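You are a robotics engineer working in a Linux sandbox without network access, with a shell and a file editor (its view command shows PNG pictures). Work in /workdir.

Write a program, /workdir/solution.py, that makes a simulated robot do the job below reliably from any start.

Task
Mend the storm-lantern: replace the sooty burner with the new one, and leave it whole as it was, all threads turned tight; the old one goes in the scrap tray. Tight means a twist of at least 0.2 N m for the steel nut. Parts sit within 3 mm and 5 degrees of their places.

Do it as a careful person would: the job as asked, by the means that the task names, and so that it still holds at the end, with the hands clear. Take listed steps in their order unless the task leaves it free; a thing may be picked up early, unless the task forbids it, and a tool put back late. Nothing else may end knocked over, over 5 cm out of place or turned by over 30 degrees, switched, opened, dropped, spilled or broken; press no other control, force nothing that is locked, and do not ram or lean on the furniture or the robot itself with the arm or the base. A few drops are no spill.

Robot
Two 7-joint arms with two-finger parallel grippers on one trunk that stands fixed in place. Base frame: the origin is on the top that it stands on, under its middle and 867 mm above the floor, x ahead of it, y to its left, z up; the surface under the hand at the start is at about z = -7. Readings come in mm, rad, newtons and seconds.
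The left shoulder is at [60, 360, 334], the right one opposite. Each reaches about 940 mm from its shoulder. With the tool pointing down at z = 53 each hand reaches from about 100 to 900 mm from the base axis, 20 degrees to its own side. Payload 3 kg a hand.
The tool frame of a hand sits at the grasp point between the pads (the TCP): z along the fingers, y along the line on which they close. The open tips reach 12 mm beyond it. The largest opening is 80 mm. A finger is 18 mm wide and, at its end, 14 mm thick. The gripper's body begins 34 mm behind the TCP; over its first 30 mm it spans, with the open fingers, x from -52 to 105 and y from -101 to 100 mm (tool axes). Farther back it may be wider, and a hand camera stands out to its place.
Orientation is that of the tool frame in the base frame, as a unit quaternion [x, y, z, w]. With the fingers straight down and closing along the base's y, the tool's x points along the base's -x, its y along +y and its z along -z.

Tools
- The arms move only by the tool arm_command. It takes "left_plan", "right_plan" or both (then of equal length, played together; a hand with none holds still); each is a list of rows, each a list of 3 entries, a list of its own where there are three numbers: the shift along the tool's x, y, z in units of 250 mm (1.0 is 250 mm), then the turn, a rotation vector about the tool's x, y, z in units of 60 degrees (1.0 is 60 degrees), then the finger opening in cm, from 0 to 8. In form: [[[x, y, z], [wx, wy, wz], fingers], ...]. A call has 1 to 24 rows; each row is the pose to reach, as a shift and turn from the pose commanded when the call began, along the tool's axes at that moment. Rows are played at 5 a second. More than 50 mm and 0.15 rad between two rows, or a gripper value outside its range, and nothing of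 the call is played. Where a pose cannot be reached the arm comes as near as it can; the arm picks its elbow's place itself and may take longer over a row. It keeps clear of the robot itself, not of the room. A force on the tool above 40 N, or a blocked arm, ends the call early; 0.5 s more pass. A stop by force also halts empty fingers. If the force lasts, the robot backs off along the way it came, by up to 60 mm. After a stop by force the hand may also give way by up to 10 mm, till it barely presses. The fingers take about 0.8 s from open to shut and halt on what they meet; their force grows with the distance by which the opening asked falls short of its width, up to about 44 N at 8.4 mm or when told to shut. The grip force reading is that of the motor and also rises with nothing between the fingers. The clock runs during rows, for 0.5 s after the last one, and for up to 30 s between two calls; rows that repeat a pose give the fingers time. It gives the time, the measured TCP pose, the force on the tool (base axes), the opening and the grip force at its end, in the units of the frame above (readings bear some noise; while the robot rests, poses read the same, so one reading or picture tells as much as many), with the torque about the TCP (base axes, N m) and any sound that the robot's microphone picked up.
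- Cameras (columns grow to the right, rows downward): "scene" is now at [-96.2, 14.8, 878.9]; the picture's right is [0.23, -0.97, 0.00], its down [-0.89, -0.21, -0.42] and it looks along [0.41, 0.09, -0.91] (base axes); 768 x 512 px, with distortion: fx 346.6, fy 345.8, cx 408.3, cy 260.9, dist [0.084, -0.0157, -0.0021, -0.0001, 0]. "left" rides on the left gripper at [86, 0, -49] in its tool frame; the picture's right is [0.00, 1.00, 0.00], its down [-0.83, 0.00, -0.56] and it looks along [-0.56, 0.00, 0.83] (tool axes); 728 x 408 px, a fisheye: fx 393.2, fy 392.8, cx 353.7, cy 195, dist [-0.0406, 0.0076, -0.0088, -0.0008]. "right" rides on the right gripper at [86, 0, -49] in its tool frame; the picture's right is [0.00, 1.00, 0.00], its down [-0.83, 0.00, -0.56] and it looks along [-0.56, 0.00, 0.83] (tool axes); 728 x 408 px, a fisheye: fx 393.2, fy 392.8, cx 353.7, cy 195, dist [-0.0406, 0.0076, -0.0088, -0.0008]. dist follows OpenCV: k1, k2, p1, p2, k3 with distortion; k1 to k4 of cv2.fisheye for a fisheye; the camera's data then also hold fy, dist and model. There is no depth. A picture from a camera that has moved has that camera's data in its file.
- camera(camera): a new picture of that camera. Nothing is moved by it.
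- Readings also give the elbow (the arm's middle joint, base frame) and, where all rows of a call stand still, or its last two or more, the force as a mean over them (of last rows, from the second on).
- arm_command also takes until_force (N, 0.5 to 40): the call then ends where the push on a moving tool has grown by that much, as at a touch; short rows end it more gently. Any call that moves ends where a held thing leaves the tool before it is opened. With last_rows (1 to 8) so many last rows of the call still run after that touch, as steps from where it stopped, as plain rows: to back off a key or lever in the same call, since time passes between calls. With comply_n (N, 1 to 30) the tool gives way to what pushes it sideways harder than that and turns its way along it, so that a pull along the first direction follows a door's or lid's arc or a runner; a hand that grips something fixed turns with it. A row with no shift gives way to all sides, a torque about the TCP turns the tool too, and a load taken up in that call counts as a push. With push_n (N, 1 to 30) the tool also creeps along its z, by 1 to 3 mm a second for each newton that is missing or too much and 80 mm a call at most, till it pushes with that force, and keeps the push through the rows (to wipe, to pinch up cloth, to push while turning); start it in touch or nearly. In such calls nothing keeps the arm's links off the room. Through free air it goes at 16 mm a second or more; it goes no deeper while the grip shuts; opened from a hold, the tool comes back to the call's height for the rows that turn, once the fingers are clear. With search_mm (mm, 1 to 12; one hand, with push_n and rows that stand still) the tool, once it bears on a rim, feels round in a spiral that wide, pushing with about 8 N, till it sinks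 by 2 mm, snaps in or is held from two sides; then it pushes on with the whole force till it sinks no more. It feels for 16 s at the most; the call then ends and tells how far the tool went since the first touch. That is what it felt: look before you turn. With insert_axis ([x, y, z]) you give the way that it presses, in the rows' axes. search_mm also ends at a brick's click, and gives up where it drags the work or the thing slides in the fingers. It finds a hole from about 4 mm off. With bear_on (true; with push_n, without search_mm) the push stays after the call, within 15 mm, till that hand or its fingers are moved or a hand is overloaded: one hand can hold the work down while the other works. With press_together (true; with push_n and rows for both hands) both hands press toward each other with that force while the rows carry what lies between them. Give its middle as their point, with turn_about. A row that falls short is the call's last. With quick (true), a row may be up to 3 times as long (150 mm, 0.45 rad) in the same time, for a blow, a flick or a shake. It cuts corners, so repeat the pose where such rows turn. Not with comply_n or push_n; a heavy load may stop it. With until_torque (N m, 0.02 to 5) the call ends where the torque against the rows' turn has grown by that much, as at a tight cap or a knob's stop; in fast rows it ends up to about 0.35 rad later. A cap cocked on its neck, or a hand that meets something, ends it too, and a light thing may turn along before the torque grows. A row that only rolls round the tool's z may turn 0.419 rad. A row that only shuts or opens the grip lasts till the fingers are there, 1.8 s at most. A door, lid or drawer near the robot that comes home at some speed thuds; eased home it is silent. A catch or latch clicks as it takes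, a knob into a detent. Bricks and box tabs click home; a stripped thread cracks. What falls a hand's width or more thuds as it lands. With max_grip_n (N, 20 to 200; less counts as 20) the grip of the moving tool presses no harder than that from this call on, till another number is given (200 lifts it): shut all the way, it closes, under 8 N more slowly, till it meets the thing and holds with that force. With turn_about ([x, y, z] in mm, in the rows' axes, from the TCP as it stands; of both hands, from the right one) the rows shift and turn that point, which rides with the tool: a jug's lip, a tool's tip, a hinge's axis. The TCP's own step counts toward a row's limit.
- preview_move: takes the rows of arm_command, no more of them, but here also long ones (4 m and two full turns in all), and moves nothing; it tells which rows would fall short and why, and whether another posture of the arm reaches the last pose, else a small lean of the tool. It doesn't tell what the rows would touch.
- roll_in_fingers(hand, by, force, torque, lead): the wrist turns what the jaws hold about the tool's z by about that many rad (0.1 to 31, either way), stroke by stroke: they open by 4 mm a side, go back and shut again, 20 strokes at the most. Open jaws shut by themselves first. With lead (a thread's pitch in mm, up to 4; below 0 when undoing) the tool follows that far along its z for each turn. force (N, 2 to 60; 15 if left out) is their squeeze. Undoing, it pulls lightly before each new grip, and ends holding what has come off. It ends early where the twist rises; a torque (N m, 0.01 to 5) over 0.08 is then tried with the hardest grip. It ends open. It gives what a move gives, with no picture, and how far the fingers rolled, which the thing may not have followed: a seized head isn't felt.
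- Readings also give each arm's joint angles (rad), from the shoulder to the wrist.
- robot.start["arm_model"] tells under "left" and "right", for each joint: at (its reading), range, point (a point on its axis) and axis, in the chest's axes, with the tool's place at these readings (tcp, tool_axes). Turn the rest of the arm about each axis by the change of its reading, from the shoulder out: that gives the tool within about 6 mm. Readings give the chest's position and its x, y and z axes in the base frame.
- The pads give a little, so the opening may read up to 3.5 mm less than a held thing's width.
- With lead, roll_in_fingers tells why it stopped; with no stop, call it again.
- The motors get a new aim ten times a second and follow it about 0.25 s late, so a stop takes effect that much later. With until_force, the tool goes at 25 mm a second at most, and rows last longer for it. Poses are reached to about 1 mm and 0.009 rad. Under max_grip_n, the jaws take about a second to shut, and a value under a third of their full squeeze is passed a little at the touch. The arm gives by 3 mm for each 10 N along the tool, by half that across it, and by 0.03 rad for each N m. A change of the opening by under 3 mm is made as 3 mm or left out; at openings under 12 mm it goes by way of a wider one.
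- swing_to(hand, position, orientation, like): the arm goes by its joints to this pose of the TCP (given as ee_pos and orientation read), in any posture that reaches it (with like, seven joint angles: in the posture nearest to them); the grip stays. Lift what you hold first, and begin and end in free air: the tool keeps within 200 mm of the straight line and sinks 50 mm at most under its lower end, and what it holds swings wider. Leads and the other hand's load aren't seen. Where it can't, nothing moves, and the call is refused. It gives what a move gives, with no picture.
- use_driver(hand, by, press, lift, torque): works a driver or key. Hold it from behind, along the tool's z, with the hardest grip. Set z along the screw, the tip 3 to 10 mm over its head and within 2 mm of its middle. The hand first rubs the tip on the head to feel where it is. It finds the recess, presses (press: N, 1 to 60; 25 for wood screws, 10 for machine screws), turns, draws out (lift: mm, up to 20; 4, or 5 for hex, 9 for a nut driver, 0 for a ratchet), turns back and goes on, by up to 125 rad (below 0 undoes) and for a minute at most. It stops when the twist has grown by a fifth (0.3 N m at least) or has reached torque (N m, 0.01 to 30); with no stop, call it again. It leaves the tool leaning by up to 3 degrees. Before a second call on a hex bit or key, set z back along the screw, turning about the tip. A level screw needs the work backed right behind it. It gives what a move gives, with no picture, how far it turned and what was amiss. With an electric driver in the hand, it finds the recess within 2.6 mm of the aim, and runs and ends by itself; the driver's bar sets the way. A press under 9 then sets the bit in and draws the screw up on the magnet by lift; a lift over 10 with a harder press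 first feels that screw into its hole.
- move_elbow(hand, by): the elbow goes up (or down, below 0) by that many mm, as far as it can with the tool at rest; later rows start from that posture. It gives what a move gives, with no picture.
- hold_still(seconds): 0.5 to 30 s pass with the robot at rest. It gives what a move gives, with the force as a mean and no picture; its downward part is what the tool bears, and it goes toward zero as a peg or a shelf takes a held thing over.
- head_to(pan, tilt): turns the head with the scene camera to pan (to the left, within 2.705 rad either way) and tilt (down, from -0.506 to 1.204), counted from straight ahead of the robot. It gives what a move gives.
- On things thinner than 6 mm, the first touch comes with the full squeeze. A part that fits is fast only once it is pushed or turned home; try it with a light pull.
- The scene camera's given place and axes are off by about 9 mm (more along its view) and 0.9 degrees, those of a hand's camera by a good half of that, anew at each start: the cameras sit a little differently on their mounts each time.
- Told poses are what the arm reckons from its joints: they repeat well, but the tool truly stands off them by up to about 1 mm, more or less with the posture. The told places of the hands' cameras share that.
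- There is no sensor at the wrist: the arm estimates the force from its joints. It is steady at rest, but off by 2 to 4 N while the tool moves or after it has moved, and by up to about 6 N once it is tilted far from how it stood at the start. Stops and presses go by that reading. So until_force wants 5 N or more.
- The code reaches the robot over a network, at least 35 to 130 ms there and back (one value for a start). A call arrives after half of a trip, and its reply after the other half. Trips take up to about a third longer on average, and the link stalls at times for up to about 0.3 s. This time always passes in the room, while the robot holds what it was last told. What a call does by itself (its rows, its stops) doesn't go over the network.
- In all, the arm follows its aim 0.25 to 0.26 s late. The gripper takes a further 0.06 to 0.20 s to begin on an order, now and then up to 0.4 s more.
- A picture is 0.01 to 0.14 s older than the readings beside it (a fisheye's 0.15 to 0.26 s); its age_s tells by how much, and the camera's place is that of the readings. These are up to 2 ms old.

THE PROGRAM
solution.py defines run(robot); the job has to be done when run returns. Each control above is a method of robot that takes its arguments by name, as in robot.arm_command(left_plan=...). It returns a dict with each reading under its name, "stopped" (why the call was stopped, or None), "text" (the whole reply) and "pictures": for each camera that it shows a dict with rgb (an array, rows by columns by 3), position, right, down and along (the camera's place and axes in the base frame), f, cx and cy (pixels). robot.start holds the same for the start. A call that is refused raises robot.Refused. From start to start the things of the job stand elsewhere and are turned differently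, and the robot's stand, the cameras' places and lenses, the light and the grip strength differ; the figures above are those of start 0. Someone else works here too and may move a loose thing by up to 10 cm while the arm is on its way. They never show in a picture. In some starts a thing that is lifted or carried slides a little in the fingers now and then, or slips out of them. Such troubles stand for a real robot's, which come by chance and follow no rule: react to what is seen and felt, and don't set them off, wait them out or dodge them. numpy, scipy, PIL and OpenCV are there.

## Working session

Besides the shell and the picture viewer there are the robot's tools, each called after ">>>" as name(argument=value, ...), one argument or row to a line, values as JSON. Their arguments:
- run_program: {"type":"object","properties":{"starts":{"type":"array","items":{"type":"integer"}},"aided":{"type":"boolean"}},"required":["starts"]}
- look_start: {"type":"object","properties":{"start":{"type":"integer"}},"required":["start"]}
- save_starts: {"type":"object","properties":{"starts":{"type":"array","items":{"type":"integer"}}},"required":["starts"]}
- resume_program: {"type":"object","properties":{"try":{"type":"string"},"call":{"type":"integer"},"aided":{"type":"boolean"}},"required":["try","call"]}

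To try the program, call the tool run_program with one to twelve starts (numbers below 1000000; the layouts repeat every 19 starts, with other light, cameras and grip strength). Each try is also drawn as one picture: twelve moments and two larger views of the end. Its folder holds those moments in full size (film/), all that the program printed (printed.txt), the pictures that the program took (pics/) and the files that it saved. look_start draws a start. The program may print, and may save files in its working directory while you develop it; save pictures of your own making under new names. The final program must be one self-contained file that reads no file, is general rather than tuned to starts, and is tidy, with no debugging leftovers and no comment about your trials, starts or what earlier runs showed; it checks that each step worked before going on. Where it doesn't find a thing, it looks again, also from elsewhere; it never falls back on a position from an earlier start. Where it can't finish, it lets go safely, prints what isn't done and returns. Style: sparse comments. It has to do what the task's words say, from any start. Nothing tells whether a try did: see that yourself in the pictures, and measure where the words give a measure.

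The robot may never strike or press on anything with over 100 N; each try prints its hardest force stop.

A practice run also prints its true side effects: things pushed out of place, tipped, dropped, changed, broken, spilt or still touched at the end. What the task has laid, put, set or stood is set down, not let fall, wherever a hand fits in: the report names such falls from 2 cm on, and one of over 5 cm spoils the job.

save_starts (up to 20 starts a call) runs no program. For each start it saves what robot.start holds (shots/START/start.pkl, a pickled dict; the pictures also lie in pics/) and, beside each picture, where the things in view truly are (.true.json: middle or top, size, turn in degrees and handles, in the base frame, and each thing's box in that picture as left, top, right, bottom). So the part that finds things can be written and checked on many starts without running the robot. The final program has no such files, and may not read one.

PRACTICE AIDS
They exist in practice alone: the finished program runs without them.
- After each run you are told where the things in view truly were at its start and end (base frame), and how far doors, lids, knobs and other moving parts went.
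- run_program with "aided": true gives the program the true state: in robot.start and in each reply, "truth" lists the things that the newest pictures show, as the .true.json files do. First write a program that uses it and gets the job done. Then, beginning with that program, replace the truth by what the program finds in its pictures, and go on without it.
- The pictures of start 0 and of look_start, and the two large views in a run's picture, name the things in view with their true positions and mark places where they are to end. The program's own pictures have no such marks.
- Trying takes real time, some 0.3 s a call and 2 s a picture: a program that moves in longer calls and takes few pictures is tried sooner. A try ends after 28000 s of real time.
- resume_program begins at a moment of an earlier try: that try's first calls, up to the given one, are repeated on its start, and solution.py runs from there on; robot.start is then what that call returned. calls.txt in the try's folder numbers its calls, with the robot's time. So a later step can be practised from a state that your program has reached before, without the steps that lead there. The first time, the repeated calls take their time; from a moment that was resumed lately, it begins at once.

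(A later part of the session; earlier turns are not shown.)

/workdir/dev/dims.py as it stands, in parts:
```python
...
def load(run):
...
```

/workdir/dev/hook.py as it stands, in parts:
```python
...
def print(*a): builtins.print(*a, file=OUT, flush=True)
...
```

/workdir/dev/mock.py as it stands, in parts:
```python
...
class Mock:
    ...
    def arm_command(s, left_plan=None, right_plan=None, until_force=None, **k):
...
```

>>> resume_program(
  try="016_start19",
  call=484,
  aided=true,
)

```text
start 19: the program ran to its end; ended at 803 s after 11 calls; force stops 0; side effects: pl nut0 is still touched; picture: runs/017_start19/film.png
truly, at the start (base frame, mm): red lantern tank middle [242.0, 142.0, 95.0], turned -102.0 degrees; new burner middle [333.0, 411.0, 25.0], turned -168.0 degrees; glass chimney middle [242.0, 142.0, 106.0], turned -102.0 degrees; red lantern hood middle [242.0, 142.0, 175.0], turned -102.0 degrees; steel nut middle [253.0, 196.0, 175.0], turned -102.0 degrees; steel nut middle [230.0, 88.0, 175.0], turned -102.0 degrees; sooty burner middle [242.0, 142.0, 64.0], turned -102.0 degrees; scrap top [226.0, -105.0, 6.0], turned -102.0 degrees; nut cracker lever middle [696.0, 171.0, 199.0], turned to -75.0 degrees (shut -75.0, open 4.0); soda maker head middle [711.0, -162.0, 319.0], turned to 80.0 degrees (shut 0.0, open 80.0); soda bottle middle [560.0, -25.0, 93.0], turned -96.0 degrees; gas button middle [765.0, -168.0, 328.0], slid to -0.0 (shut 0.0, open 5.0); pecan middle [582.0, 43.0, 4.0], turned -16.0 degrees; pecan middle [589.0, 98.0, 4.0], turned -16.0 degrees; pecan middle [627.0, 38.0, 4.0], turned -16.0 degrees; pecan middle [633.0, 93.0, 4.0], turned -16.0 degrees
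truly, at the end (base frame, mm): red lantern tank middle [242.0, 142.0, 95.0], turned -102.0 degrees; new burner middle [243.0, 141.0, 64.0], turned 163.0 degrees; glass chimney middle [243.0, 143.0, 106.0], turned -117.0 degrees; red lantern hood middle [243.0, 143.0, 175.0], turned -102.0 degrees; steel nut middle [254.0, 196.0, 181.0], turned 139.0 degrees; steel nut middle [372.0, -95.0, 1.0], turned -112.0 degrees; sooty burner middle [224.0, -105.0, 29.0], turned -49.0 degrees; scrap top [226.0, -105.0, 6.0], turned -102.0 degrees; lantern work board middle [242.0, 142.0, -2.0], turned -102.0 degrees; burner stand middle [317.0, 331.0, 9.0], turned -102.0 degrees; scrap tray middle [226.0, -105.0, 13.0], turned -102.0 degrees; soda bottle middle [560.0, -25.0, 93.0], turned -96.0 degrees; pecan middle [589.0, 98.0, 4.0], turned -16.0 degrees; pecan middle [582.0, 43.0, 4.0], turned -16.0 degrees; coffee caddy middle [445.0, 712.0, 36.0], turned -96.0 degrees; pecan middle [633.0, 93.0, 4.0], turned -16.0 degrees
truly, parts that move: nut cracker lever turns from -75 (shut) to 4 (open) degrees: -75 at the start, -75 to -75 on the way, -75 at the end; soda maker head turns from 0 (shut) to 80 (open) degrees: 80 at the start, 80 to 80 on the way, 80 at the end; gas button slides from 0 (shut) to 5 (open) mm: -0 at the start, -0 to -0 on the way, -0 at the end; pressing cup slides from 0 (shut) to 82 (open) mm: 82 at the start, 82 to 82 on the way, 82 at the end; lamp crank turns from 0 (shut) to 360 (open) degrees: -0 at the start, -0 to -0 on the way, -0 at the end; filter tap turns from 0 (shut) to 90 (open) degrees: 0 at the start, 0 to 0 on the way, 0 at the end; kitchen scale tare button slides from 0 (shut) to 2 (open) mm: -0 at the start, -0 to -0 on the way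, -0 at the end
[254.5, 196.0, 204.3] [2.1, 0.7, -1.2] [('tank', [242.0, 142.0, 95.0], 0), ('rner', [242.0, 141.0, 64.0], 0)]
[254.4, 195.8, 202.9] [1.4, 1.0, -2.1] [('tank', [242.0, 142.0, 95.0], 0), ('rner', [242.0, 141.0, 64.0], 0)]
[254.3, 195.9, 201.5] [2.3, 0.3, -1.1] [('tank', [242.0, 142.0, 95.0], 0), ('rner', [242.0, 141.0, 64.0], 0)]
[254.5, 196.0, 199.8] [1.7, 0.5, -1.4] [('tank', [242.0, 142.0, 95.0], 0), ('rner', [242.0, 141.0, 64.0], 0)]
[254.4, 196.0, 198.4] [1.5, 0.4, -1.4] [('tank', [242.0, 142.0, 95.0], 0), ('rner', [242.0, 141.0, 64.0], 0)]
[254.3, 196.2, 196.7] [1.2, 0.4, -1.4] [('tank', [242.0, 142.0, 95.0], 0), ('rner', [242.0, 141.0, 64.0], 0)]
[254.3, 196.1, 195.4] [0.8, 0.7, -1.1] [('tank', [242.0, 142.0, 95.0], 0), ('rner', [242.0, 141.0, 64.0], 0)]
[254.4, 196.2, 194.3] [0.7, 0.9, -1.1] [('tank', [242.0, 142.0, 95.0], 0), ('rner', [242.0, 141.0, 64.0], 0)]
[254.5, 196.2, 192.8] [0.8, 0.2, -0.2] [('tank', [242.0, 142.0, 95.0], 0), ('rner', [242.0, 141.0, 64.0], 0)]
[254.7, 195.8, 191.3] [0.9, 0.7, -0.7] [('tank', [242.0, 142.0, 95.0], 0), ('rner', [242.0, 141.0, 64.0], 0)]
[254.4, 195.9, 189.3] [0.9, 1.4, -1.3] [('tank', [242.0, 142.0, 95.0], 0), ('rner', [243.0, 141.0, 64.0], 0)]
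```

```bash
cd /workdir && python3 - <<'E'
import pickle,numpy as np
L=pickle.load(open('runs/016_start19/log.pkl','rb'))
a=[l for l in L if l['kind']=='call' and l['n']==491][0]['args']
open('solution.py','w').write('''
import numpy as np
def run(robot):
    a=%r
    def go(tag,**k):
        rep=robot.arm_command(**k)
        b=[x for x in rep['truth'] if x['name']=='new burner'][0]
        print(tag,rep['right_ee_pos'],rep['right_wrist_force'],rep['right_ft_torque'],b['tilt'],b['yaw'],bool(rep['stopped']))
    rows=a['right_plan']
    go('a',right_plan=rows[:7],until_force=7)
    for k in range(7):
        go(k,right_plan=[[[0,0,.004],[0,0,0],1.2]])
    for k in range(3):
        go('up',right_plan=[[[0,0,-.008],[0,0,0],1.2]])
'''%a)
E
```

```text
(no output)
```

>>> resume_program(
  try="016_start19",
  call=484,
  aided=true,
)

```text
start 19: the program ran to its end; ended at 804 s after 11 calls; force stops 0; side effects: pl nut0 is still touched; picture: runs/018_start19/film.png
truly, at the start (base frame, mm): red lantern tank middle [242.0, 142.0, 95.0], turned -102.0 degrees; new burner middle [333.0, 411.0, 25.0], turned -168.0 degrees; glass chimney middle [242.0, 142.0, 106.0], turned -102.0 degrees; red lantern hood middle [242.0, 142.0, 175.0], turned -102.0 degrees; steel nut middle [253.0, 196.0, 175.0], turned -102.0 degrees; steel nut middle [230.0, 88.0, 175.0], turned -102.0 degrees; sooty burner middle [242.0, 142.0, 64.0], turned -102.0 degrees; scrap top [226.0, -105.0, 6.0], turned -102.0 degrees; nut cracker lever middle [696.0, 171.0, 199.0], turned to -75.0 degrees (shut -75.0, open 4.0); soda maker head middle [711.0, -162.0, 319.0], turned to 80.0 degrees (shut 0.0, open 80.0); soda bottle middle [560.0, -25.0, 93.0], turned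 -96.0 degrees; gas button middle [765.0, -168.0, 328.0], slid to -0.0 (shut 0.0, open 5.0); pecan middle [582.0, 43.0, 4.0], turned -16.0 degrees; pecan middle [589.0, 98.0, 4.0], turned -16.0 degrees; pecan middle [627.0, 38.0, 4.0], turned -16.0 degrees; pecan middle [633.0, 93.0, 4.0], turned -16.0 degrees
truly, at the end (base frame, mm): red lantern tank middle [242.0, 142.0, 95.0], turned -102.0 degrees; new burner middle [242.0, 141.0, 64.0], turned 163.0 degrees; glass chimney middle [243.0, 143.0, 106.0], turned -117.0 degrees; red lantern hood middle [243.0, 143.0, 175.0], turned -102.0 degrees; steel nut middle [254.0, 196.0, 184.0], turned 139.0 degrees; steel nut middle [372.0, -95.0, 1.0], turned -112.0 degrees; sooty burner middle [224.0, -105.0, 29.0], turned -49.0 degrees; scrap top [226.0, -105.0, 6.0], turned -102.0 degrees; lantern work board middle [242.0, 142.0, -2.0], turned -102.0 degrees; burner stand middle [317.0, 331.0, 9.0], turned -102.0 degrees; scrap tray middle [226.0, -105.0, 13.0], turned -102.0 degrees; soda bottle middle [560.0, -25.0, 93.0], turned -96.0 degrees; pecan middle [589.0, 98.0, 4.0], turned -16.0 degrees; pecan middle [582.0, 43.0, 4.0], turned -16.0 degrees; coffee caddy middle [445.0, 712.0, 36.0], turned -96.0 degrees; pecan middle [633.0, 93.0, 4.0], turned -16.0 degrees
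truly, parts that move: nut cracker lever turns from -75 (shut) to 4 (open) degrees: -75 at the start, -75 to -75 on the way, -75 at the end; soda maker head turns from 0 (shut) to 80 (open) degrees: 80 at the start, 80 to 80 on the way, 80 at the end; gas button slides from 0 (shut) to 5 (open) mm: -0 at the start, -0 to -0 on the way, -0 at the end
a [254.5, 196.2, 193.0] [1.9, -0.1, 0.0] [0.0, 0.04, 0.13] 0 163.0 False
0 [254.3, 196.2, 191.8] [1.5, 0.0, -0.5] [0.19, 0.04, 0.15] 0 163.0 False
1 [254.2, 195.9, 190.5] [1.2, 0.8, 0.0] [-0.07, 0.03, 0.16] 0 163.0 False
2 [254.4, 196.0, 189.2] [1.1, 1.5, -2.7] [-0.01, -0.03, 0.08] 0 163.0 False
3 [254.4, 196.0, 189.2] [0.8, 0.7, -0.4] [-0.02, -0.04, 0.09] 0 163.0 False
4 [254.4, 196.1, 189.2] [0.8, 0.2, 2.4] [-0.04, -0.01, 0.09] 0 163.0 False
5 [254.4, 196.1, 189.2] [0.5, -0.6, 4.5] [-0.07, -0.03, 0.09] 0 163.0 False
6 [254.5, 196.1, 189.2] [1.1, -0.8, 5.4] [-0.05, -0.02, 0.07] 0 163.0 False
up [254.5, 196.1, 189.2] [0.2, -0.3, 2.6] [-0.05, -0.07, 0.06] 0 163.0 False
up [254.4, 196.1, 189.2] [0.9, 1.5, -2.2] [0.01, -0.06, 0.09] 0 163.0 False
up [254.3, 196.4, 192.3] [1.8, 0.2, -1.0] [-0.08, 0.01, -0.12] 0 163.0 False
```

```bash
cd /workdir && wc -l src/*.py dev/*.py && cat src/a_geom.py
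```

```text
   252 src/a_geom.py
   335 src/b_vision.py
   222 src/c_arm.py
   550 src/d_job.py
    33 dev/col.py
    21 dev/col2.py
     6 dev/dbg.py
    49 dev/dims.py
   304 dev/e1.py
    25 dev/e2.py
   103 dev/e3.py
    76 dev/e4.py
    56 dev/e5.py
    24 dev/e6.py
    26 dev/e7.py
    25 dev/e8.py
     5 dev/ed.py
    67 dev/fitdims.py
    78 dev/hook.py
    56 dev/lib0.py
    73 dev/lib1.py
    52 dev/mock.py
    43 dev/rp.py
    31 dev/t1.py
    13 dev/t10.py
     6 dev/t11.py
     5 dev/t2.py
    19 dev/t3.py
    15 dev/t4.py
    18 dev/t5.py
     7 dev/t6.py
     6 dev/t7.py
     9 dev/t8.py
    18 dev/t9.py
   123 dev/vis0.py
  2751 total
"""Mend the storm-lantern: open it, swap the sooty burner for the new one, close it tight.

Lengths are in mm, angles in degrees, poses are 4 x 4 matrices.
"""
from contextlib import suppress
from functools import partial
from itertools import groupby, product
from operator import itemgetter

import cv2
import numpy as np
from numpy.linalg import inv, norm
from scipy.ndimage import binary_erosion, gaussian_filter1d, maximum_filter1d
from scipy.spatial import ConvexHull
from scipy.spatial.distance import cdist
from scipy.spatial.transform import Rotation

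UP = np.array([0., 0., 1.])
FIRST = itemgetter(0)


class Setback(Exception):
    """A step went wrong in a way that another try may put right."""


class Failure(Exception):
    """The job cannot be finished."""


# ---------------------------------------------------------------- geometry

def frame(place=(0, 0, 0), turn=(0, 0, 0)):
    pose = np.eye(4)
    pose[:3, :3] = cv2.Rodrigues(np.radians(np.array(turn, float)))[0]
    pose[:3, 3] = place
    return pose


def carry(pose, points):
    return np.asarray(points, float) @ pose[:3, :3].T + pose[:3, 3]


def raised(pose, height):
    return frame(UP * height) @ pose


def backed(pose, distance):
    return pose @ frame(-UP * distance)


def turned(pose, angle):
    """The pose turned about the vertical through its own origin."""
    return frame(pose[:3, 3], UP * angle) @ frame(-pose[:3, 3]) @ pose


def hand_pose(place, yaw=0, pitch=0):
    """Fingers down; a positive pitch lifts the camera's side of the hand."""
    return frame(place, UP * yaw) @ frame(turn=(0, 180 + pitch, 0))


def unit(v):
    return v / (norm(v, axis=-1, keepdims=True) + 1e-12)


def bearing(v):
    return np.degrees(np.arctan2(v[1], v[0]))


def wrap(angle, span=360):
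    return (angle + span / 2) % span - span / 2


def swing(a, b):
    """The shortest turn that takes direction a to direction b."""
    axis = np.cross(a, b)
    return unit(axis) * bearing((a @ b, norm(axis)))


def rotvec(pose):
    return Rotation.from_matrix(pose[:3, :3]).as_rotvec(degrees=True)


def apart(a, b):
    """Distance and angle between two poses."""
    return norm(a[:3, 3] - b[:3, 3]), norm(rotvec(inv(a) @ b))


# ---------------------------------------------------------------- shapes

class Solid:
    """A convex piece; its paint names the kind of edge that it shows in a picture."""

    def __init__(self, paint, points, corners=None):
        self.paint, self.points = paint, np.array(points, float)
        corners = self.points if corners is None else corners
        self.middle = self.points.mean(0)
        self.size = norm(self.points - self.middle, axis=1).max()
        opaque = paint not in ('glass', 'bore') and np.ptp(corners, axis=0).min() > 0.01
        self.faces = np.unique(ConvexHull(corners).equations.round(4), axis=0) if opaque else None
        rng = np.random.default_rng(0)
        a, b = rng.choice(corners, (2, int(3 * self.size)))
        self.cloud = np.r_[corners, a + (b - a) * rng.random((len(a), 1))]

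    def cut(self, points, eye):
        """Which of the points it hides from the eye, and which it stands behind."""
        hit, front = np.zeros((2, len(points)), bool)
        if self.faces is None:
            return hit, front
        rays = unit(eye - points)
        off = self.middle - points
        near = (off ** 2).sum(1) - (off * rays).sum(1) ** 2 < self.size ** 2
        if near.any():
            slope = rays[near] @ self.faces[:, :3].T
            t = -(points[near] @ self.faces[:, :3].T + self.faces[:, 3]) / (slope + 1e-12)
            leave = np.where(slope > 0, t, 1e9).min(1)
            hit[near] = np.where(slope < 0, t, -1e9).max(1) < leave - 0.05
            front[near] = leave > 0.4
        return hit & front, hit & ~front


def lathe(paint, *profile, x=0.):
    a = np.radians(np.arange(0, 360, 5))
    rings = np.array([np.c_[x + r * np.cos(a), r * np.sin(a), z + 0 * a] for r, z in profile])
    return Solid(paint, rings.reshape(-1, 3), rings[:, ::3].reshape(-1, 3))


def box(paint, xs, ys, zs):
    return Solid(paint, [(x, y, z) for x in xs for y in ys for z in zs])


def prism(paint, xs, *section):
    return Solid(paint, [(x, y, z) for x in xs for y, z in section])


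def burner(paint, wick):
    return [lathe(paint, (16.5, 10), (16.5, 26.65)), lathe(paint, (8.3, 0), (8.3, 10)),
            lathe(paint, (16.9, 26.65), (14.8, 30), (10.9, 35.5), (5.6, 39)), lathe(wick, (4, 39), (4, 46))]


POSTS = (55, -55)
THREAD = 6  # turns of 1 mm that a nut makes on its post
TANK = [lathe('red', (68.8, 0), (70.9, 8), (71.8, 18), (71.3, 28), (63.5, 39.2)), lathe(None, (32, 39.2), (32, 49)),
        lathe('brass', (34.3, 57.8)), lathe('hollow', (31, 57.8)), lathe('dark', (10.5, 49.05)),
        *[lathe('post', (3, 39.2), (3, 184.5), (2, 185.5), x=x) for x in POSTS],
        *[lathe('steel', (7.5, 154.3), (7.5, 159.3), x=x) for x in POSTS]]
HOOD = [box('red', (-69, 69), (-26.7, 26.7), (8.1, 14)), lathe('red', (32.8, 0), (32.8, 14)),
        lathe('red', (17, 14), (17, 34)), lathe('red', (22.1, 35.9), (16, 38.9), (8, 43)),
        *[lathe('hole', (4.15, 14.05), x=x) for x in POSTS]]
NUT = [lathe('steel', (13.5, 4), (13.5, 15)), lathe('face', (13.5, 15.02)), lathe('dark', (3.1, 15.05)),
       lathe(None, (7, 0), (7, 5))]
CHIMNEY = [lathe('glass', (27.9, 0), (27.9, 110)), lathe('bore', (25.1, 0), (25.1, 110)), lathe('rim', (27.9, 110))]
TRAY = [box('blue', (-49.2, 49.2), (-39.2, 39.2), (0, 21.5))]
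BOARD = box(None, (-88, 88), (-310, 310), (-9, 0)).points
FINGER = [box('white', (8.75,), (9.41, 14.49), (-5, 10.08)), box('dark', (-8.75, 8.75), (0.07, 9.41), (-5, 9.93)),
          prism('white', (9.5,), (14.77, -5), (28.08, -25), (18.18, -25), (9.41, -5)),
          box(None, (-8, 8), (9, 13), (-5, 10)), prism(None, (-9, 9), (0, -6), (14, -6), (0, -25), (26, -25))]


class Body:
    """Solids at a pose in the frame of what carries them; without a base, in the room."""

    def __init__(self, solids, pose, base=None, height=0.):
        self.solids, self.pose, self.base, self.height = solids, pose, base, height

    @property
    def world(self):
        return world_of(self.base) @ self.pose

    @property
    def centre(self):
        return carry(self.world, UP * self.height)

    def attach(self, base):
        self.pose, self.base = inv(world_of(base)) @ self.world, base

    def nudge(self, step):
        pivot = carry(self.pose, UP * self.height)
        self.pose = frame(pivot + step[:3], step[3:]) @ frame(-pivot) @ self.pose


def world_of(base):
    return np.eye(4) if base is None else base.world


class Thing(Body):
    """A thing of the job; a round one can rest at any of the given tilts."""

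    def __init__(self, name, solids, height=0., tilts=None):
        super().__init__(solids, None, None, height)
        self.name, self.round, self.tilts, self.lost = name, bool(tilts), tilts or (0,), True
        self.paint, self.cloud = solids[0].paint, np.concatenate([solid.cloud for solid in solids])
        self.radius, self.top = norm(self.cloud[:, :2], axis=1).max(), self.cloud[:, 2].max()

    @property
    def points(self):
        return carry(self.world, self.cloud)

    @property
    def bulk(self):
        return carry(self.world, self.solids[0].middle)

    @property
    def tilt(self):
        return norm(swing(UP, self.world[:3, 2]))

    def resting(self, tilt, yaw):
        """Its pose on a level top, with its bulk over the origin."""
        pose = frame(turn=UP * yaw) @ frame(turn=(0, tilt, 0))
        pose[:3, 3] = -np.r_[carry(pose, self.solids[0].middle)[:2], carry(pose, self.cloud)[:, 2].min()]
        return pose

    def spread(self, shift, rise):
        """How far a fit may move it while it rests."""
        lying = 25 < self.tilt < 155
        return shift, shift, rise, .01 + 2 * lying, .01 + 2 * lying, 2 * shift if lying or not self.round else .01


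class Part(Thing):
    """A part of the lantern. It is gripped at `height` from straight above, else at `waist`;
    it comes to rest at `seat` on its `home` and is free of it `depth` higher."""

    def __init__(self, name, solids, home, seat, depth, height, waist, width, gap, squeeze=30, tilts=None):
        super().__init__(name, solids, height, tilts)
        self.home, self.seat, self.depth, self.waist = home, frame(seat), depth, waist
        self.width, self.gap, self.squeeze = width, gap, squeeze

    @property
    def goal(self):
        return self.home.world @ self.seat

    @property
    def seated(self):
        off = (self.world - self.goal)[:3, 3]
        return norm(off[:2]) < 4 and -9 < off[2] < 4.5 and self.tilt < 6


class Nut(Part):
    """A nut; its seat is the start of the thread, and `turns` tells how far down that it is."""

    def __init__(self, home, x):
        super().__init__('nut', NUT, home, (x, 0, 165.5 + THREAD), 14, 15.5, 15.5, 26, 36, tilts=(0, 90, 180))
        self.turns = THREAD

    @property
    def sunk(self):
        return (self.seat - self.pose)[2, 3]

    def wind(self, turns):
        self.turns += turns
        self.pose = raised(self.seat, -np.clip(self.turns, 0, THREAD))
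```

```bash
cd /workdir && sed -n 1,420p src/b_vision.py
```

```text
# ---------------------------------------------------------------- vision

# Weights of the relative step in red, green and blue from outside to inside, and of any step.
CUES = {'red': (1, -1, 0, 0), 'brass': (0, 1, -1, .15), 'blue': (-1, 0, 1, 0), 'rim': (-3, 0, 4, 0),
        'dark': (-.33, -.33, -.33, 0), 'white': (.2, .3, .5, 0), 'hollow': (0, -1, 0, 0), 'soot': (-.5, 0, -1, 0),
        **dict.fromkeys(('steel', 'face', 'post', 'hole'), (0, 0, 0, 1))}
# Mean and spread of log red/green, log green/blue and log brightness, counted from the table's wood.
TINTS = {'red': ((.62, -.27, -.6), (.25, .2, 1)), 'brass': ((.08, .42, -.3), (.12, .22, 1)),
         'blue': ((-.46, -.53, -.5), (.2, .2, 1)), 'steel': ((-.2, -.32, 0), (.09, .12, .6)),
         'glass': ((-.14, -.18, 0), (.06, .1, .4)), 'soot': ((-.13, -.23, -1.15), (.15, .2, .5))}
HUE = (1, -.3, .09)  # this mix of the three cancels the wood's grain
CELL = 4
GRID = np.stack(np.meshgrid(np.arange(60., 600, CELL), np.arange(-720., 720, CELL), indexing='ij'), -1)
ON_ROBOT = (GRID[..., 0] < 145) & (np.abs(np.abs(GRID[..., 1]) - 360) < 105)
COARSE, FINE = (12, 9, 7, 5, 4, 3, 2, 1.5, 1.2, 1.2), (4, 3, 2, 1.5, 1.2, 1.2)


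class View:
    """A picture from a hand's camera."""

    def __init__(self, picture, tool, camera, opening):
        self.lens, self.tool, self.camera = picture, tool, camera
        self.rgb = cv2.GaussianBlur(picture['rgb'].astype(np.float32), (0, 0), 0.6)
        self.hand = [Body(FINGER, tool @ np.diag([1, s, 1, 1]) @ frame((0, opening / 2, 0))) for s in (1, -1)]

    @property
    def pose(self):
        return self.tool @ self.camera.pose

    def project(self, points):
        p, lens = carry(inv(self.pose), points), self.lens
        r = np.hypot(p[..., 0], p[..., 1]) + 1e-9
        t = np.minimum(np.arctan2(r, p[..., 2]), 1.3)
        scale = t * np.polyval([*lens['dist'][3::-1], 1], t * t) / r
        return p[..., :2] * scale[..., None] * (lens['f'], lens['fy']) + (lens['cx'], lens['cy'])

    def sees(self, uv):
        return ((uv > 3) & (uv < np.array(self.rgb.shape[1::-1]) - 4)).all(-1)

    def tones(self, hidden=()):
        """Colours in the terms of TINTS; NaN where the hand or a hidden body is."""
        log = np.log(cv2.GaussianBlur(self.rgb, (0, 0), 1) + 8)
        tones = np.dstack([log[..., 0] - log[..., 1], log[..., 1] - log[..., 2], log.mean(2)])
        woody = (np.abs(tones[..., :2] - (.24, .36)) < (.15, .22)).all(2)
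        if woody.any():
            tones -= np.median(tones[woody], axis=0)
        mask = np.zeros(tones.shape[:2], np.uint8)
        for body in [*self.hand, *hidden]:
            for solid in body.solids:
                uv = self.project(carry(body.world, solid.points))
                if self.sees(uv).any():
                    cv2.fillConvexPoly(mask, cv2.convexHull(uv.astype(np.int32)), 1)
        tones[morph(mask, cv2.MORPH_DILATE, 7)] = np.nan
        return tones

    def flatten(self, image, z):
        """The image laid on GRID at that height; NaN outside the picture."""
        uv = self.project(np.dstack([GRID, np.full(GRID.shape[:2], z)]))
        return np.where(self.sees(uv), sample(image, uv), np.nan)


def disc(radius):
    return cv2.getStructuringElement(cv2.MORPH_ELLIPSE, (2 * radius + 1,) * 2)


def morph(mask, how, radius):
    return cv2.morphologyEx(mask.astype(np.uint8), how, disc(radius)) > 0


def cells(points):
    """The columns and rows of GRID that lie under the points."""
    return (points[..., 1::-1] - GRID[0, 0, ::-1]) / CELL


def footprints(things):
    mask = np.zeros(GRID.shape[:2], np.uint8)
    for thing in things:
        cv2.fillConvexPoly(mask, cv2.convexHull(cells(thing.points).round().astype(np.int32)), 1)
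    return mask > 0


def sample(image, uv):
    return cv2.remap(np.asarray(image, np.float32), uv.astype(np.float32), None, cv2.INTER_LINEAR,
                     borderMode=cv2.BORDER_REPLICATE)


def outline(view, body, scene):
    """Visible points on the body's silhouettes, with their pixels, outward normals and paints."""
    world, eye = body.world, view.pose[:3, 3]
    own_eye = carry(inv(world), eye)
    pieces = [(np.zeros((0, 3)), np.zeros((0, 3)), np.zeros(0, str))]
    for solid in body.solids:
        ahead, rays = unit(solid.middle - own_eye), solid.points - own_eye
        if solid.paint is None or (rays @ ahead).min() < 5:
            continue
        across = unit(np.cross(ahead, (.3, .5, .8)))
        flat = np.c_[rays @ across, rays @ np.cross(ahead, across)] / (rays @ ahead)[:, None] * view.lens['f']
        rim = cv2.convexHull(flat.astype(np.float32), returnPoints=False).ravel()
        rim = np.r_[rim, rim[0]]
        arc = np.r_[0, np.cumsum(norm(np.diff(flat[rim], axis=0), axis=1))]
        count = int(np.clip(arc[-1] / 4, 10, 120))
        at = np.interp((np.arange(count) + .5) / count * arc[-1], arc, np.arange(len(arc)))
        a, b = solid.points[rim[at.astype(int)]], solid.points[rim[at.astype(int) + 1]]
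        pieces.append((a + (b - a) * (at % 1)[:, None], unit(b - a), np.full(count, solid.paint)))
    own, along, paint = (np.concatenate(x) for x in zip(*pieces))
    points = carry(world, own)
    uv = view.project(points)
    shown = view.sees(uv) & ((paint != 'bore') | (np.abs(along[:, 2]) > .9))
    for other in [*scene, *view.hand] if shown.any() else ():
        back = inv(other.world)
        theirs, their_eye = carry(back, points), carry(back, eye)
        for solid in other.solids:
            hidden, backed = solid.cut(theirs, their_eye)
            shown &= ~hidden & ~(backed & (paint == str(solid.paint)))
    tangent = unit(view.project(carry(world, own + 0.1 * along)) - uv)
    normal = tangent[:, ::-1] * (1, -1) * np.linalg.det(world)
    return points[shown], uv[shown], normal[shown], paint[shown]


def nearest_edges(view, uv, normal, paint, slack):
    """For each outline pixel: how far along its normal a fitting edge lies, and a weight from 0 to 1."""
    if not len(uv):
        return np.zeros((2, 0))
    steps = np.arange(-2.5 * slack - 4, 2.5 * slack + 4.01, 0.5)
    line = uv[:, None] + normal[:, None] * steps[:, None]
    tangent = normal[:, None, ::-1] * (-1, 1)
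    profile = sum(sample(view.rgb, line + k * tangent) for k in (-1.2, 0, 1.2)) / 3
    behind = gaussian_filter1d(profile, 10, axis=1) + 12
    change = -6 * gaussian_filter1d(profile, 1.2, axis=1, order=1) / behind
    cue = np.array([CUES.get(p, (0, 0, 0, 0)) for p in paint])
    edge = (change * cue[:, None, :3]).sum(2) + cue[:, 3:] * np.sqrt((change ** 2).mean(2))
    if 'glass' in paint:  # glass only draws the colour behind it a little toward grey
        edge += 3 * (change * unit((82, 82, 77) / behind - 1)).sum(2) * ~cue.any(1)[:, None]
        edge /= 1 + (maximum_filter1d(norm(change * behind, axis=2), 9) / 65) ** 6
    edge = np.maximum(edge, 0)
    before, here, after, steps = edge[:, :-2], edge[:, 1:-1], edge[:, 2:], steps[1:-1]
    weight = ((here >= before) & (here > after)) * here ** 2 / (here ** 2 + .15 ** 2) * np.exp(-.5 * (steps / slack) ** 2)
    offset = steps + .25 * np.clip((after - before) / np.maximum(2 * here - before - after, 1e-9), -1, 1)
    best = np.arange(len(uv)), weight.argmax(1)
    return offset[best], weight[best]


def fit(views, free, scene, slacks=FINE):
    """Move the free bodies, each within its spread (3 shifts, 3 turns), till outlines and edges agree."""
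    spread = np.concatenate(list(free.values())).astype(float)
    moved = np.zeros(len(spread))
    for slack in slacks:
        stiffness, pull = np.diag(spread ** -2), -moved / spread ** 2
        for view in views:
            for body in [*scene, *view.hand]:
                movers = [(6 * k, b) for k, b in enumerate(free) if b in (body, body.base, view.camera)]
                if not movers:
                    continue
                points, uv, normal, paint = outline(view, body, scene)
                offset, weight = nearest_edges(view, uv, normal, paint, slack)
                slope = ((view.project(points[:, None] + .1 * np.eye(3)) - uv[:, None]) * normal[:, None]).sum(2) / .1
                jacobian = np.zeros((len(points), len(spread)))
                for k, mover in movers:
                    if mover is view.camera:
                        axes, pivot = -view.tool[:3, :3], view.pose[:3, 3]
                    else:
                        axes, pivot = world_of(mover.base)[:3, :3], mover.centre
                    jacobian[:, k:k + 6] = np.c_[slope @ axes, np.radians(np.cross(points - pivot, slope) @ axes)]
                weighted = jacobian.T * weight / max(slack, 3) ** 2
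                stiffness += weighted @ jacobian
                pull += weighted @ offset
        step = np.linalg.solve(stiffness, pull)
        moved += step
        for body, own_step in zip(free, step.reshape(-1, 6)):
            body.nudge(own_step)


def match(views, thing, scene, slack=1.5):
    """The share of the outline of a thing, and of what it carries, that the pictures confirm."""
    bodies = [thing] + [body for body in scene if body.base is thing]
    weights = np.concatenate([nearest_edges(view, *outline(view, body, scene)[1:], slack)[1]
                              for view in views for body in bodies])
    return weights.sum() / (len(weights) + 5)


def track(views, thing, spread, scene):
    """Fit one thing, anew from poses close by while its outline is in doubt; give its match."""
    rng, start, best = np.random.default_rng(0), thing.pose, (-1, None)
    for k in range(14 if thing.paint == 'glass' else 6):
        thing.pose = start if k < 2 else best[1]
        thing.nudge((k > 1) * .6 * np.minimum(spread, 4) * rng.normal(size=6))
        fit(views, {thing: spread}, scene, COARSE if k == 1 else FINE)
        score = match(views, thing, scene)
        if score > best[0] + .02:
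            best = score, thing.pose
        if k and best[0] > .45 and thing.paint != 'glass':
            break
    score, thing.pose = best
    return score


def top_view(views, images, z):
    layers = np.array([view.flatten(image, z) for view, image in zip(views, images)])
    return np.nansum(layers, axis=0) / (np.isfinite(layers).sum(0) + .2)


def contrast(layer, points, rim=3):
    """At each cell: the layer's mean in the footprint of the points, less its mean on a rim round it."""
    corners = np.round(points[:, 1::-1] / CELL).astype(np.int32)
    half = int(np.abs(corners).max()) + rim
    inside = cv2.fillConvexPoly(np.zeros((2 * half + 1,) * 2), cv2.convexHull(corners + half), 1)
    outside = cv2.dilate(inside, disc(rim)) - inside
    return cv2.filter2D(layer, -1, inside / inside.sum() - outside / outside.sum(), borderType=cv2.BORDER_CONSTANT)


def likeness(tones, paint):
    if paint == 'glass':
        return np.clip(tones @ (-5, -5, -1.5), -1, 1.5) * (np.abs(tones) < (.3, .4, .8)).all(2)
    mean, spread = TINTS[paint]
    return np.exp(-.5 * (((tones - mean) / spread) ** 2).sum(2))


def sightings(views, thing, scene, bench):
    """Places where the thing's colour stands out, best first, each as the poses it may have there."""
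    images = [likeness(view.tones(), thing.paint) for view in views]
    poses = [thing.resting(tilt, yaw) for tilt in thing.tilts
             for yaw in (range(0, 180, 15) if not thing.round else range(0, 360, 30) if tilt % 180 else (0,))]
    shape = np.concatenate([carry(frame() if body is thing else body.pose, solid.points) for body in scene
                            for solid in body.solids if thing in (body, body.base) and solid.paint == thing.paint])
    scores, layers, ground = np.zeros((len(poses), *GRID.shape[:2])), {}, bench.level(GRID, scene[1:])
    for score, pose in zip(scores, poses):
        points = carry(pose, shape)
        storeys = [points[chosen] for chosen in (points[:, 2] < 100, points[:, 2] >= 100) if chosen.any()]
        for storey in storeys:
            z = round(storey[:, 2].mean(), -1)
            if z not in layers:
                layers[z] = top_view(views, images, ground + z)
            score += contrast(layers[z], storey) / len(storeys)
    scores *= np.where(bench.bare, 1, .5 * ~ON_ROBOT)
    least = max(0.1, 0.4 * scores.max())
    for _ in range(5):
        i, j = np.unravel_index(scores.argmax(), scores.shape)[1:]
        here = scores[:, i, j]
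        if here.max() < least:
            return
        place = frame((*GRID[i, j], ground[i, j]))
        yield [place @ pose for pose, score in zip(poses, here) if score > (.5 if thing.round else .9) * here.max()]
        scores[:, norm(GRID - GRID[i, j], axis=2) < 1.5 * thing.radius + 15] = 0


def find(views, thing, others, bench, dismissed=()):
    """Set the thing where the pictures show it best, and tell how well they do."""
    scene, last, loose = [thing, *others], thing.pose, isinstance(thing, Part)
    taken = [*dismissed, *(other.bulk for other in others if loose and isinstance(other, Part))]

    def rate(pose):
        thing.pose = pose
        return match(views, thing, scene, 4)

    def refine(pose):
        thing.pose = pose
        fit(views, {thing: thing.spread(15, 4)}, scene, COARSE)
        score = match(views, thing, scene)
        if score > .2:
            score = track(views, thing, thing.spread(4, 1), scene)
        if loose and .2 < score < .5 and len(views) == 1:
            level = score, thing.pose
            askew = track(views, thing, (4, 4, 4, 15, 15, 15), scene) - .15, thing.pose
            score, thing.pose = max(level, askew, key=FIRST)
        vacant = all(norm(thing.bulk - place) > 22 for place in taken)
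        far = last is not None and norm((last - thing.pose)[:2, 3]) > 200
        return vacant * score * (.7 if far else 1), thing.pose

    seeds = [] if last is None else [last, thing.goal] if loose else [last]
    for poses in sightings(views, thing, scene, bench):
        seeds += sorted(poses, key=rate)[-3:] + poses[:thing.round]
    score, thing.pose = max([(0, last), *map(refine, seeds)], key=FIRST)
    return score


class Bench:
    """The table: where the work board lies, what is bare wood, and where other things may stand."""

    def __init__(self):
        self.board, self.top, self.table, self.clutter = frame(), 0., 0., np.zeros((0, 3))
        self.bare = ~ON_ROBOT

    def chart(self, views, scene, lantern):
        self.top = lantern.world[2, 3]
        self.table = self.top + BOARD[0, 2]
        tones = [view.tones(scene) for view in views]
        odd = [morph(morph((np.abs(t @ HUE) > .06) | (np.abs(t[..., 1]) > .2) | (t[..., 2] < -.9), cv2.MORPH_OPEN, 1),
                     cv2.MORPH_CLOSE, 8) + 0 * t[..., 0] for t in tones]
        self.fit_board(views, [np.where(o[..., None] == 0, t, np.nan) for t, o in zip(tones, odd)], scene)

        def wood_behind(z):
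            return np.any([view.flatten(image, z) < .5 for view, image in zip(views, odd)], axis=0)

        redness = top_view(views, [np.clip(t @ (1, -.4, 0), -.06, .06) for t in tones], self.table)
        other_wood = cv2.medianBlur(redness.astype(np.float32), 5) > .031
        known = morph(ON_ROBOT | footprints(scene), cv2.MORPH_DILATE, 5)
        taken = morph((other_wood | ~wood_behind(self.table)) & ~known, cv2.MORPH_OPEN, 2)
        taken[-3:] = True
        self.bare = ~taken & ~ON_ROBOT
        layers, heights = [taken] * 3, self.table + np.arange(10, 400, 30)
        for z in heights[3:]:
            above = morph(layers[-1], cv2.MORPH_DILATE, 3) & morph(taken, cv2.MORPH_DILATE, 6)
            layers.append(above & ~wood_behind(z))
        solid = np.array(layers)[:, ::4, ::4]
        k, i, j = np.nonzero(solid & ~binary_erosion(solid, border_value=1))
        self.clutter = np.c_[GRID[4 * i, 4 * j], heights[k]]

    def fit_board(self, views, tones, scene):
        """The board is yellower than the table and has a thin shadow round it."""
        yellow = top_view(views, [-np.clip(t @ HUE, -.035, .025) for t in tones], self.top)
        light = top_view(views, [t[..., 2] - cv2.GaussianBlur(t[..., 2], (25, 25), 8) for t in tones], self.top)
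        turns, scores = [frame(turn=UP * yaw) for yaw in range(-40, 41)], []
        for turn in turns:
            score = contrast(yellow, carry(turn, BOARD), 8) + .3 * contrast(light, carry(turn, BOARD), 1)
            for thing in (thing for thing in scene if not isinstance(thing, Part)):
                score[(np.abs((thing.centre[:2] - GRID) @ turn[:2, :2]) > BOARD[-1, :2] - 30).any(2)] *= .6
            scores.append(score)
        k, i, j = np.unravel_index(np.argmax(scores), np.shape(scores))
        self.board = frame((*GRID[i, j], self.top)) @ turns[k]

    def overhang(self, xy):
        return (np.abs((xy - self.board[:2, 3]) @ self.board[:2, :2]) - BOARD[-1, :2]).max(-1)

    def level(self, xy, things=()):
        """The height of the wood, or of the lantern's tank where that is among the things."""
        z = np.where(self.overhang(xy) < 0, self.top, self.table)
        for tank in (thing for thing in things if thing.solids is TANK):
            z = np.where(norm(xy - tank.centre[:2], axis=-1) < 60, tank.world[2, 3] + 45, z)
        return z

    def room(self, things):
        """For each cell, the distance to anything but bare wood."""
        return CELL * cv2.distanceTransform((self.bare & ~footprints(things)).astype(np.uint8), cv2.DIST_L2, 5)
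```

```bash
cd /workdir && cat src/c_arm.py
```

```text
# ---------------------------------------------------------------- arms

# The hand as blocks in the tool's frame: middle, half size, corner radius. The first is a finger.
HAND = np.array([(0, 7.25, -12, 9.5, 7.25, 22.5, 0), (0, 0, -44, 23, 101, 10, 8), (0, 0, -82, 32, 103, 28, 15),
                 (-38, 0, -64, 14, 17, 19, 0), (86, 0, -54, 20, 16, 24, 0), (50, 0, -70, 30, 9, 15, 0),
                 (0, 0, -123, 45, 45, 13, 45), (0, 0, -215, 90, 90, 80, 90)])
CORNERS = np.concatenate([block[:3] + block[3:6] * list(product((-1, 1), repeat=3)) for block in HAND])
# The wrist and forearm as rows of balls: distance up the forearm, sideways spread, radius.
LINKS = (0, 85, 66), (90, 70, 62), (180, 40, 65)
# The robot's two pedestals and its mast.
TRUNK = np.concatenate([lathe(None, *((r, z) for z in range(0, 450, 25))).points[::4] + (x, y, 0)
                        for x, y, r in ((60, 360, 68), (60, -360, 68), (0, 0, 40))])


def hand_gaps(pose, opening, points, blocks=HAND):
    """The distance from each block of the hand to the nearest of the points."""
    local = carry(inv(pose), points)
    local = np.r_[local[(np.abs(local[:, :2]) < 170).all(1) & (local[:, 2] < 150)], [(0, 0, 500)]]
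    local = np.repeat(local[None], len(blocks), 0)
    local[0, :, 1] = np.abs(local[0, :, 1]) - opening / 2 - .665 * np.clip(-5 - local[0, :, 2], 0, 20)
    out = np.abs(local - blocks[:, None, :3]) - blocks[:, None, 3:6]
    side = norm(np.maximum(out[..., :2] + blocks[:, None, 6:], 0), axis=2) - blocks[:, 6:]
    return np.hypot(np.maximum(side, 0), np.maximum(out[..., 2], 0)).min(1)


class Arm:
    def __init__(self, robot, side):
        self.robot, self.side, self.sign = robot, side, 1 if side == 'left' else -1
        self.shoulder = np.array([60., 360 * self.sign, 334])
        self.rest, self.parked = hand_pose((380, 770 * self.sign, 450), 40 * self.sign), False
        self.read(robot.start)
        self.aim, self.gap, self.load, self.grasp = self.world, 80, None, None
        self.target, self.refused = self.rest, []
        picture = robot.start['pictures'][side]
        told = frame(picture['position'], rotvec(np.array([picture[k] for k in ('right', 'down', 'along')]).T))
        self.camera = Body([], inv(self.world) @ told, self)

    def read(self, reply):
        turn = Rotation.from_quat(reply[self.side + '_orientation']).as_rotvec(degrees=True)
        self.world = frame(reply[self.side + '_ee_pos'], turn)
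        self.opening, self.joints = reply[self.side + '_grip_width'], reply[self.side + '_joint angles']
        self.twist, self.elbow = reply[self.side + '_ft_torque'][2], reply[self.side + '_elbow'] - self.shoulder

    def blocks(self):
        if self.load is None:
            return HAND
        points = carry(self.load.pose, self.load.cloud)
        return np.r_[HAND, [(*(points.max(0) + points.min(0)) / 2, *np.ptp(points, axis=0) / 2, 0)]]

    def posture(self, pose):
        """With the elbow up: the wrist's centre from the shoulder, the forearm's way, the way on to the hand."""
        axis = pose[:3, 2]
        wrist = pose[:3, 3] - 207 * axis - self.shoulder
        offset = outward = unit(wrist * (1, 1, 0))
        for _ in range(3):
            centre = wrist - 88 * offset
            span = norm(centre)
            dip = np.arccos(min((span ** 2 + 47624) / (785.6 * span), 1)) + .21 - np.arcsin(centre[2] / span)
            forearm = unit(centre * (1, 1, 0)) * np.cos(dip) - UP * np.sin(dip)
            offset = unit(forearm + outward - axis * (axis @ (forearm + outward)))
        return centre, forearm, offset

    def strain(self, pose):
        """How awkward the pose is; infinite where it is out of reach."""
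        centre, forearm, offset = self.posture(pose)
        span, roll = norm(centre), wrap(bearing(-offset @ pose[:3, :2]) + 45 * self.sign)
        across = unit(np.array([-centre[1], centre[0], 0]))
        kinked = pose[:3, 2] @ np.cross(across, forearm) < .4 * abs(pose[:3, 2] @ across) - .15
        cramped = norm(pose[:2, 3] - self.shoulder[:2] * (1, -1)) < max(215 - pose[2, 3] / 6, 180)
        fold = 205 - np.hypot(norm(centre[:2]), max(centre[2], 0))
        if kinked or cramped or fold > 0 or span > 712 or abs(roll) > 148:
            return np.inf
        return ((span - 450) / 240) ** 4 + 10 * np.exp(fold / 20) + (roll / 150) ** 4 + 6 * norm(pose[:2, 2])

    def link_gap(self, pose, points):
        centre, forearm, offset = self.posture(pose)
        sides = np.outer((-1, 0, 1), np.cross(pose[:3, 2], offset))
        return min(cdist(self.shoulder + centre - up * forearm + spread * sides, points).min(initial=1e3) - radius
                   for up, spread, radius in LINKS)

    def polar(self, pose):
        lean, out = swing(-UP, pose[:3, 2]), pose[:3, 3] - self.shoulder
        yaw, middle = bearing(-(frame(turn=-lean) @ pose)[:3, 0]), bearing(out) - 45 * self.sign
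        return np.array([norm(out[:2]), bearing(out), pose[2, 3], *lean[:2], middle + wrap(yaw - middle)])

    def path(self, start, *goals, step=45, turn=8):
        """Poses that lead round the arm's own base and keep the wrist within its range."""
        poses = []
        for a, b in zip((start,) + goals, goals):
            first, last, farthest = self.polar(a), self.polar(b), max(a[0, 3], b[0, 3], 400)
            count, excess = 1, 1
            while excess >= 1:
                count = int(np.ceil(count * excess))
                leg = [a]
                for radius, azimuth, z, *lean, yaw in np.linspace(first, last, count + 1)[1:]:
                    x, y, _ = carry(frame(self.shoulder, UP * azimuth), (radius, 0, 0))
                    leg.append(frame((min(x, farthest), y, z), (*lean, 0)) @ hand_pose((0, 0, 0), yaw))
                excess = (np.array([apart(p, q) for p, q in zip(leg, leg[1:])]) / (step, turn)).max() - 1e-6
            poses += leg[1:]
        return poses

    def plan(self, poses):
        moves = [inv(self.aim) @ pose for pose in poses]
        return {self.side + '_plan': [[(m[:3, 3] / 250).tolist(), (rotvec(m) / 60).tolist(), self.gap / 10] for m in moves]}

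    def can_reach(self, *goals):
        try:
            reply = self.robot.preview_move(**self.plan(self.path(self.aim, *goals, step=180, turn=45)))
        except self.robot.Refused:
            return False
        return 'fall short' not in reply['text']

    def refuse(self, trouble):
        self.refused.append(self.target)
        raise Setback(trouble)

    def play(self, poses, **options):
        """Run through the poses; tell whether an expected touch ended it."""
        for k in range(0, len(poses), 24):
            rows = poses[k:k + 24]
            reply = self.robot.arm_command(**self.plan(rows), **options)
            self.read(reply)
            trouble = reply['stopped'] or ('a pose was out of reach' if 'out of reach' in reply['text'] else '')
            touched = 'as much as was asked' in trouble
            if touched:
                way = unit(rows[-1][:3, 3] - self.aim[:3, 3])
                self.aim = frame(way * (way @ (self.world - rows[-1])[:3, 3])) @ rows[-1]
            else:
                self.aim = self.world if trouble else rows[-1]
            if self.load and self.opening < self.load.width - 5:
                raise Setback(f'the {self.load.name} left the fingers')
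            if touched:
                return True
            if trouble:
                self.refuse(trouble)
        return False

    def move(self, *goals, step=45, turn=8, **options):
        return self.play(self.path(self.aim, *goals, step=step, turn=turn) + [goals[-1]], **options)

    def repose(self, pose, like):
        """Go to a pose close by, in the posture nearest to these joint angles."""
        with suppress(self.robot.Refused):
            reply = self.robot.swing_to(hand=self.side, position=pose[:3, 3].tolist(), like=[float(q) for q in like],
                                        orientation=Rotation.from_matrix(pose[:3, :3]).as_quat().tolist())
            self.read(reply)
            self.aim = self.world if reply['stopped'] else pose

    def straighten(self, leeway):
        """Bring the elbow back over the line from the shoulder to the wrist."""
        out = unit(self.posture(self.aim)[0] * (1, 1, 0))
        if abs(self.joints[2]) > leeway:
            like = np.array(self.joints)
            like[0], like[2] = -self.sign * np.radians(bearing(out)), 0
            if self.strain(raised(self.aim, 30)) < np.inf:
                self.move(raised(self.aim, 30))
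            self.repose(self.aim, like)
        if abs(self.joints[2]) > .9 and abs(np.cross(out, self.elbow)[2]) > 130:
            self.refuse('the arm would have to twist')

    def tuck(self):
        """Turn the shoulder out of the other arm's way."""
        self.repose(self.rest, (.6, -.5, -1.25, 1.9, -.45, 1.45, .2))
        self.parked = True

    def creep(self, goal, step=5):
        """A slow move on which nothing should be met."""
        start = self.aim
        if self.move(goal, step=step, until_force=12):
            self.move(start, step=10)
            self.refuse('the hand met something')

    def settle(self, goal):
        """Come down to a pose in steps, taking out the error that the joints' friction leaves."""
        for height in (6, 3, 0):
            self.move(raised(goal, height))
            error = (self.world - self.aim)[:3, 3]
            self.aim = frame(error) @ self.aim
            if norm(error[:2]) < .3:
                break

    def revolve(self, angle, rise=0., turn=23.8):
        """Turn about the vertical through the grasp point."""
        count = int(abs(angle) / (turn if self.aim[2, 2] < -.9999 else min(turn, 8))) + 1
        poses = [raised(turned(self.aim, angle * k / count), rise * k / count) for k in range(1, count + 1)]
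        self.play(poses + poses[-1:])

    def fingers(self, gap, **options):
        self.gap = gap
        self.play([self.aim] * 2, **options)

    def grip(self, part, squeeze=None):
        self.fingers(part.width - 14, max_grip_n=squeeze or part.squeeze)
        if abs(self.opening - part.width) > 3.5:
            self.fingers(part.gap)
            raise Setback(f'the fingers did not close on the {part.name}')

    def hold(self, part):
        part.attach(self)
        if part.round:
            part.pose = part.pose @ frame(turn=UP * (bearing(part.pose[1]) - 90))
        part.pose[1, 3] = 0
        self.load, self.grasp = part, part.pose

    def let_go(self, home):
        part, self.load = self.load, None
        part.attach(home)
        self.fingers(part.gap)

    def recover(self):
        """After a setback: give up a load that is gone, and let go of what isn't a load."""
        if self.load and self.opening < self.load.width - 5:
            self.load.lost = True
            self.let_go(None)
        if self.load is None and self.gap < self.opening - 3:
            self.fingers(min(self.opening + 10, 80))
            self.move(backed(self.aim, 36), step=15)

    def snap(self):
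        return View(self.robot.camera(camera=self.side)['pictures'][self.side], self.world, self.camera, self.opening)
```

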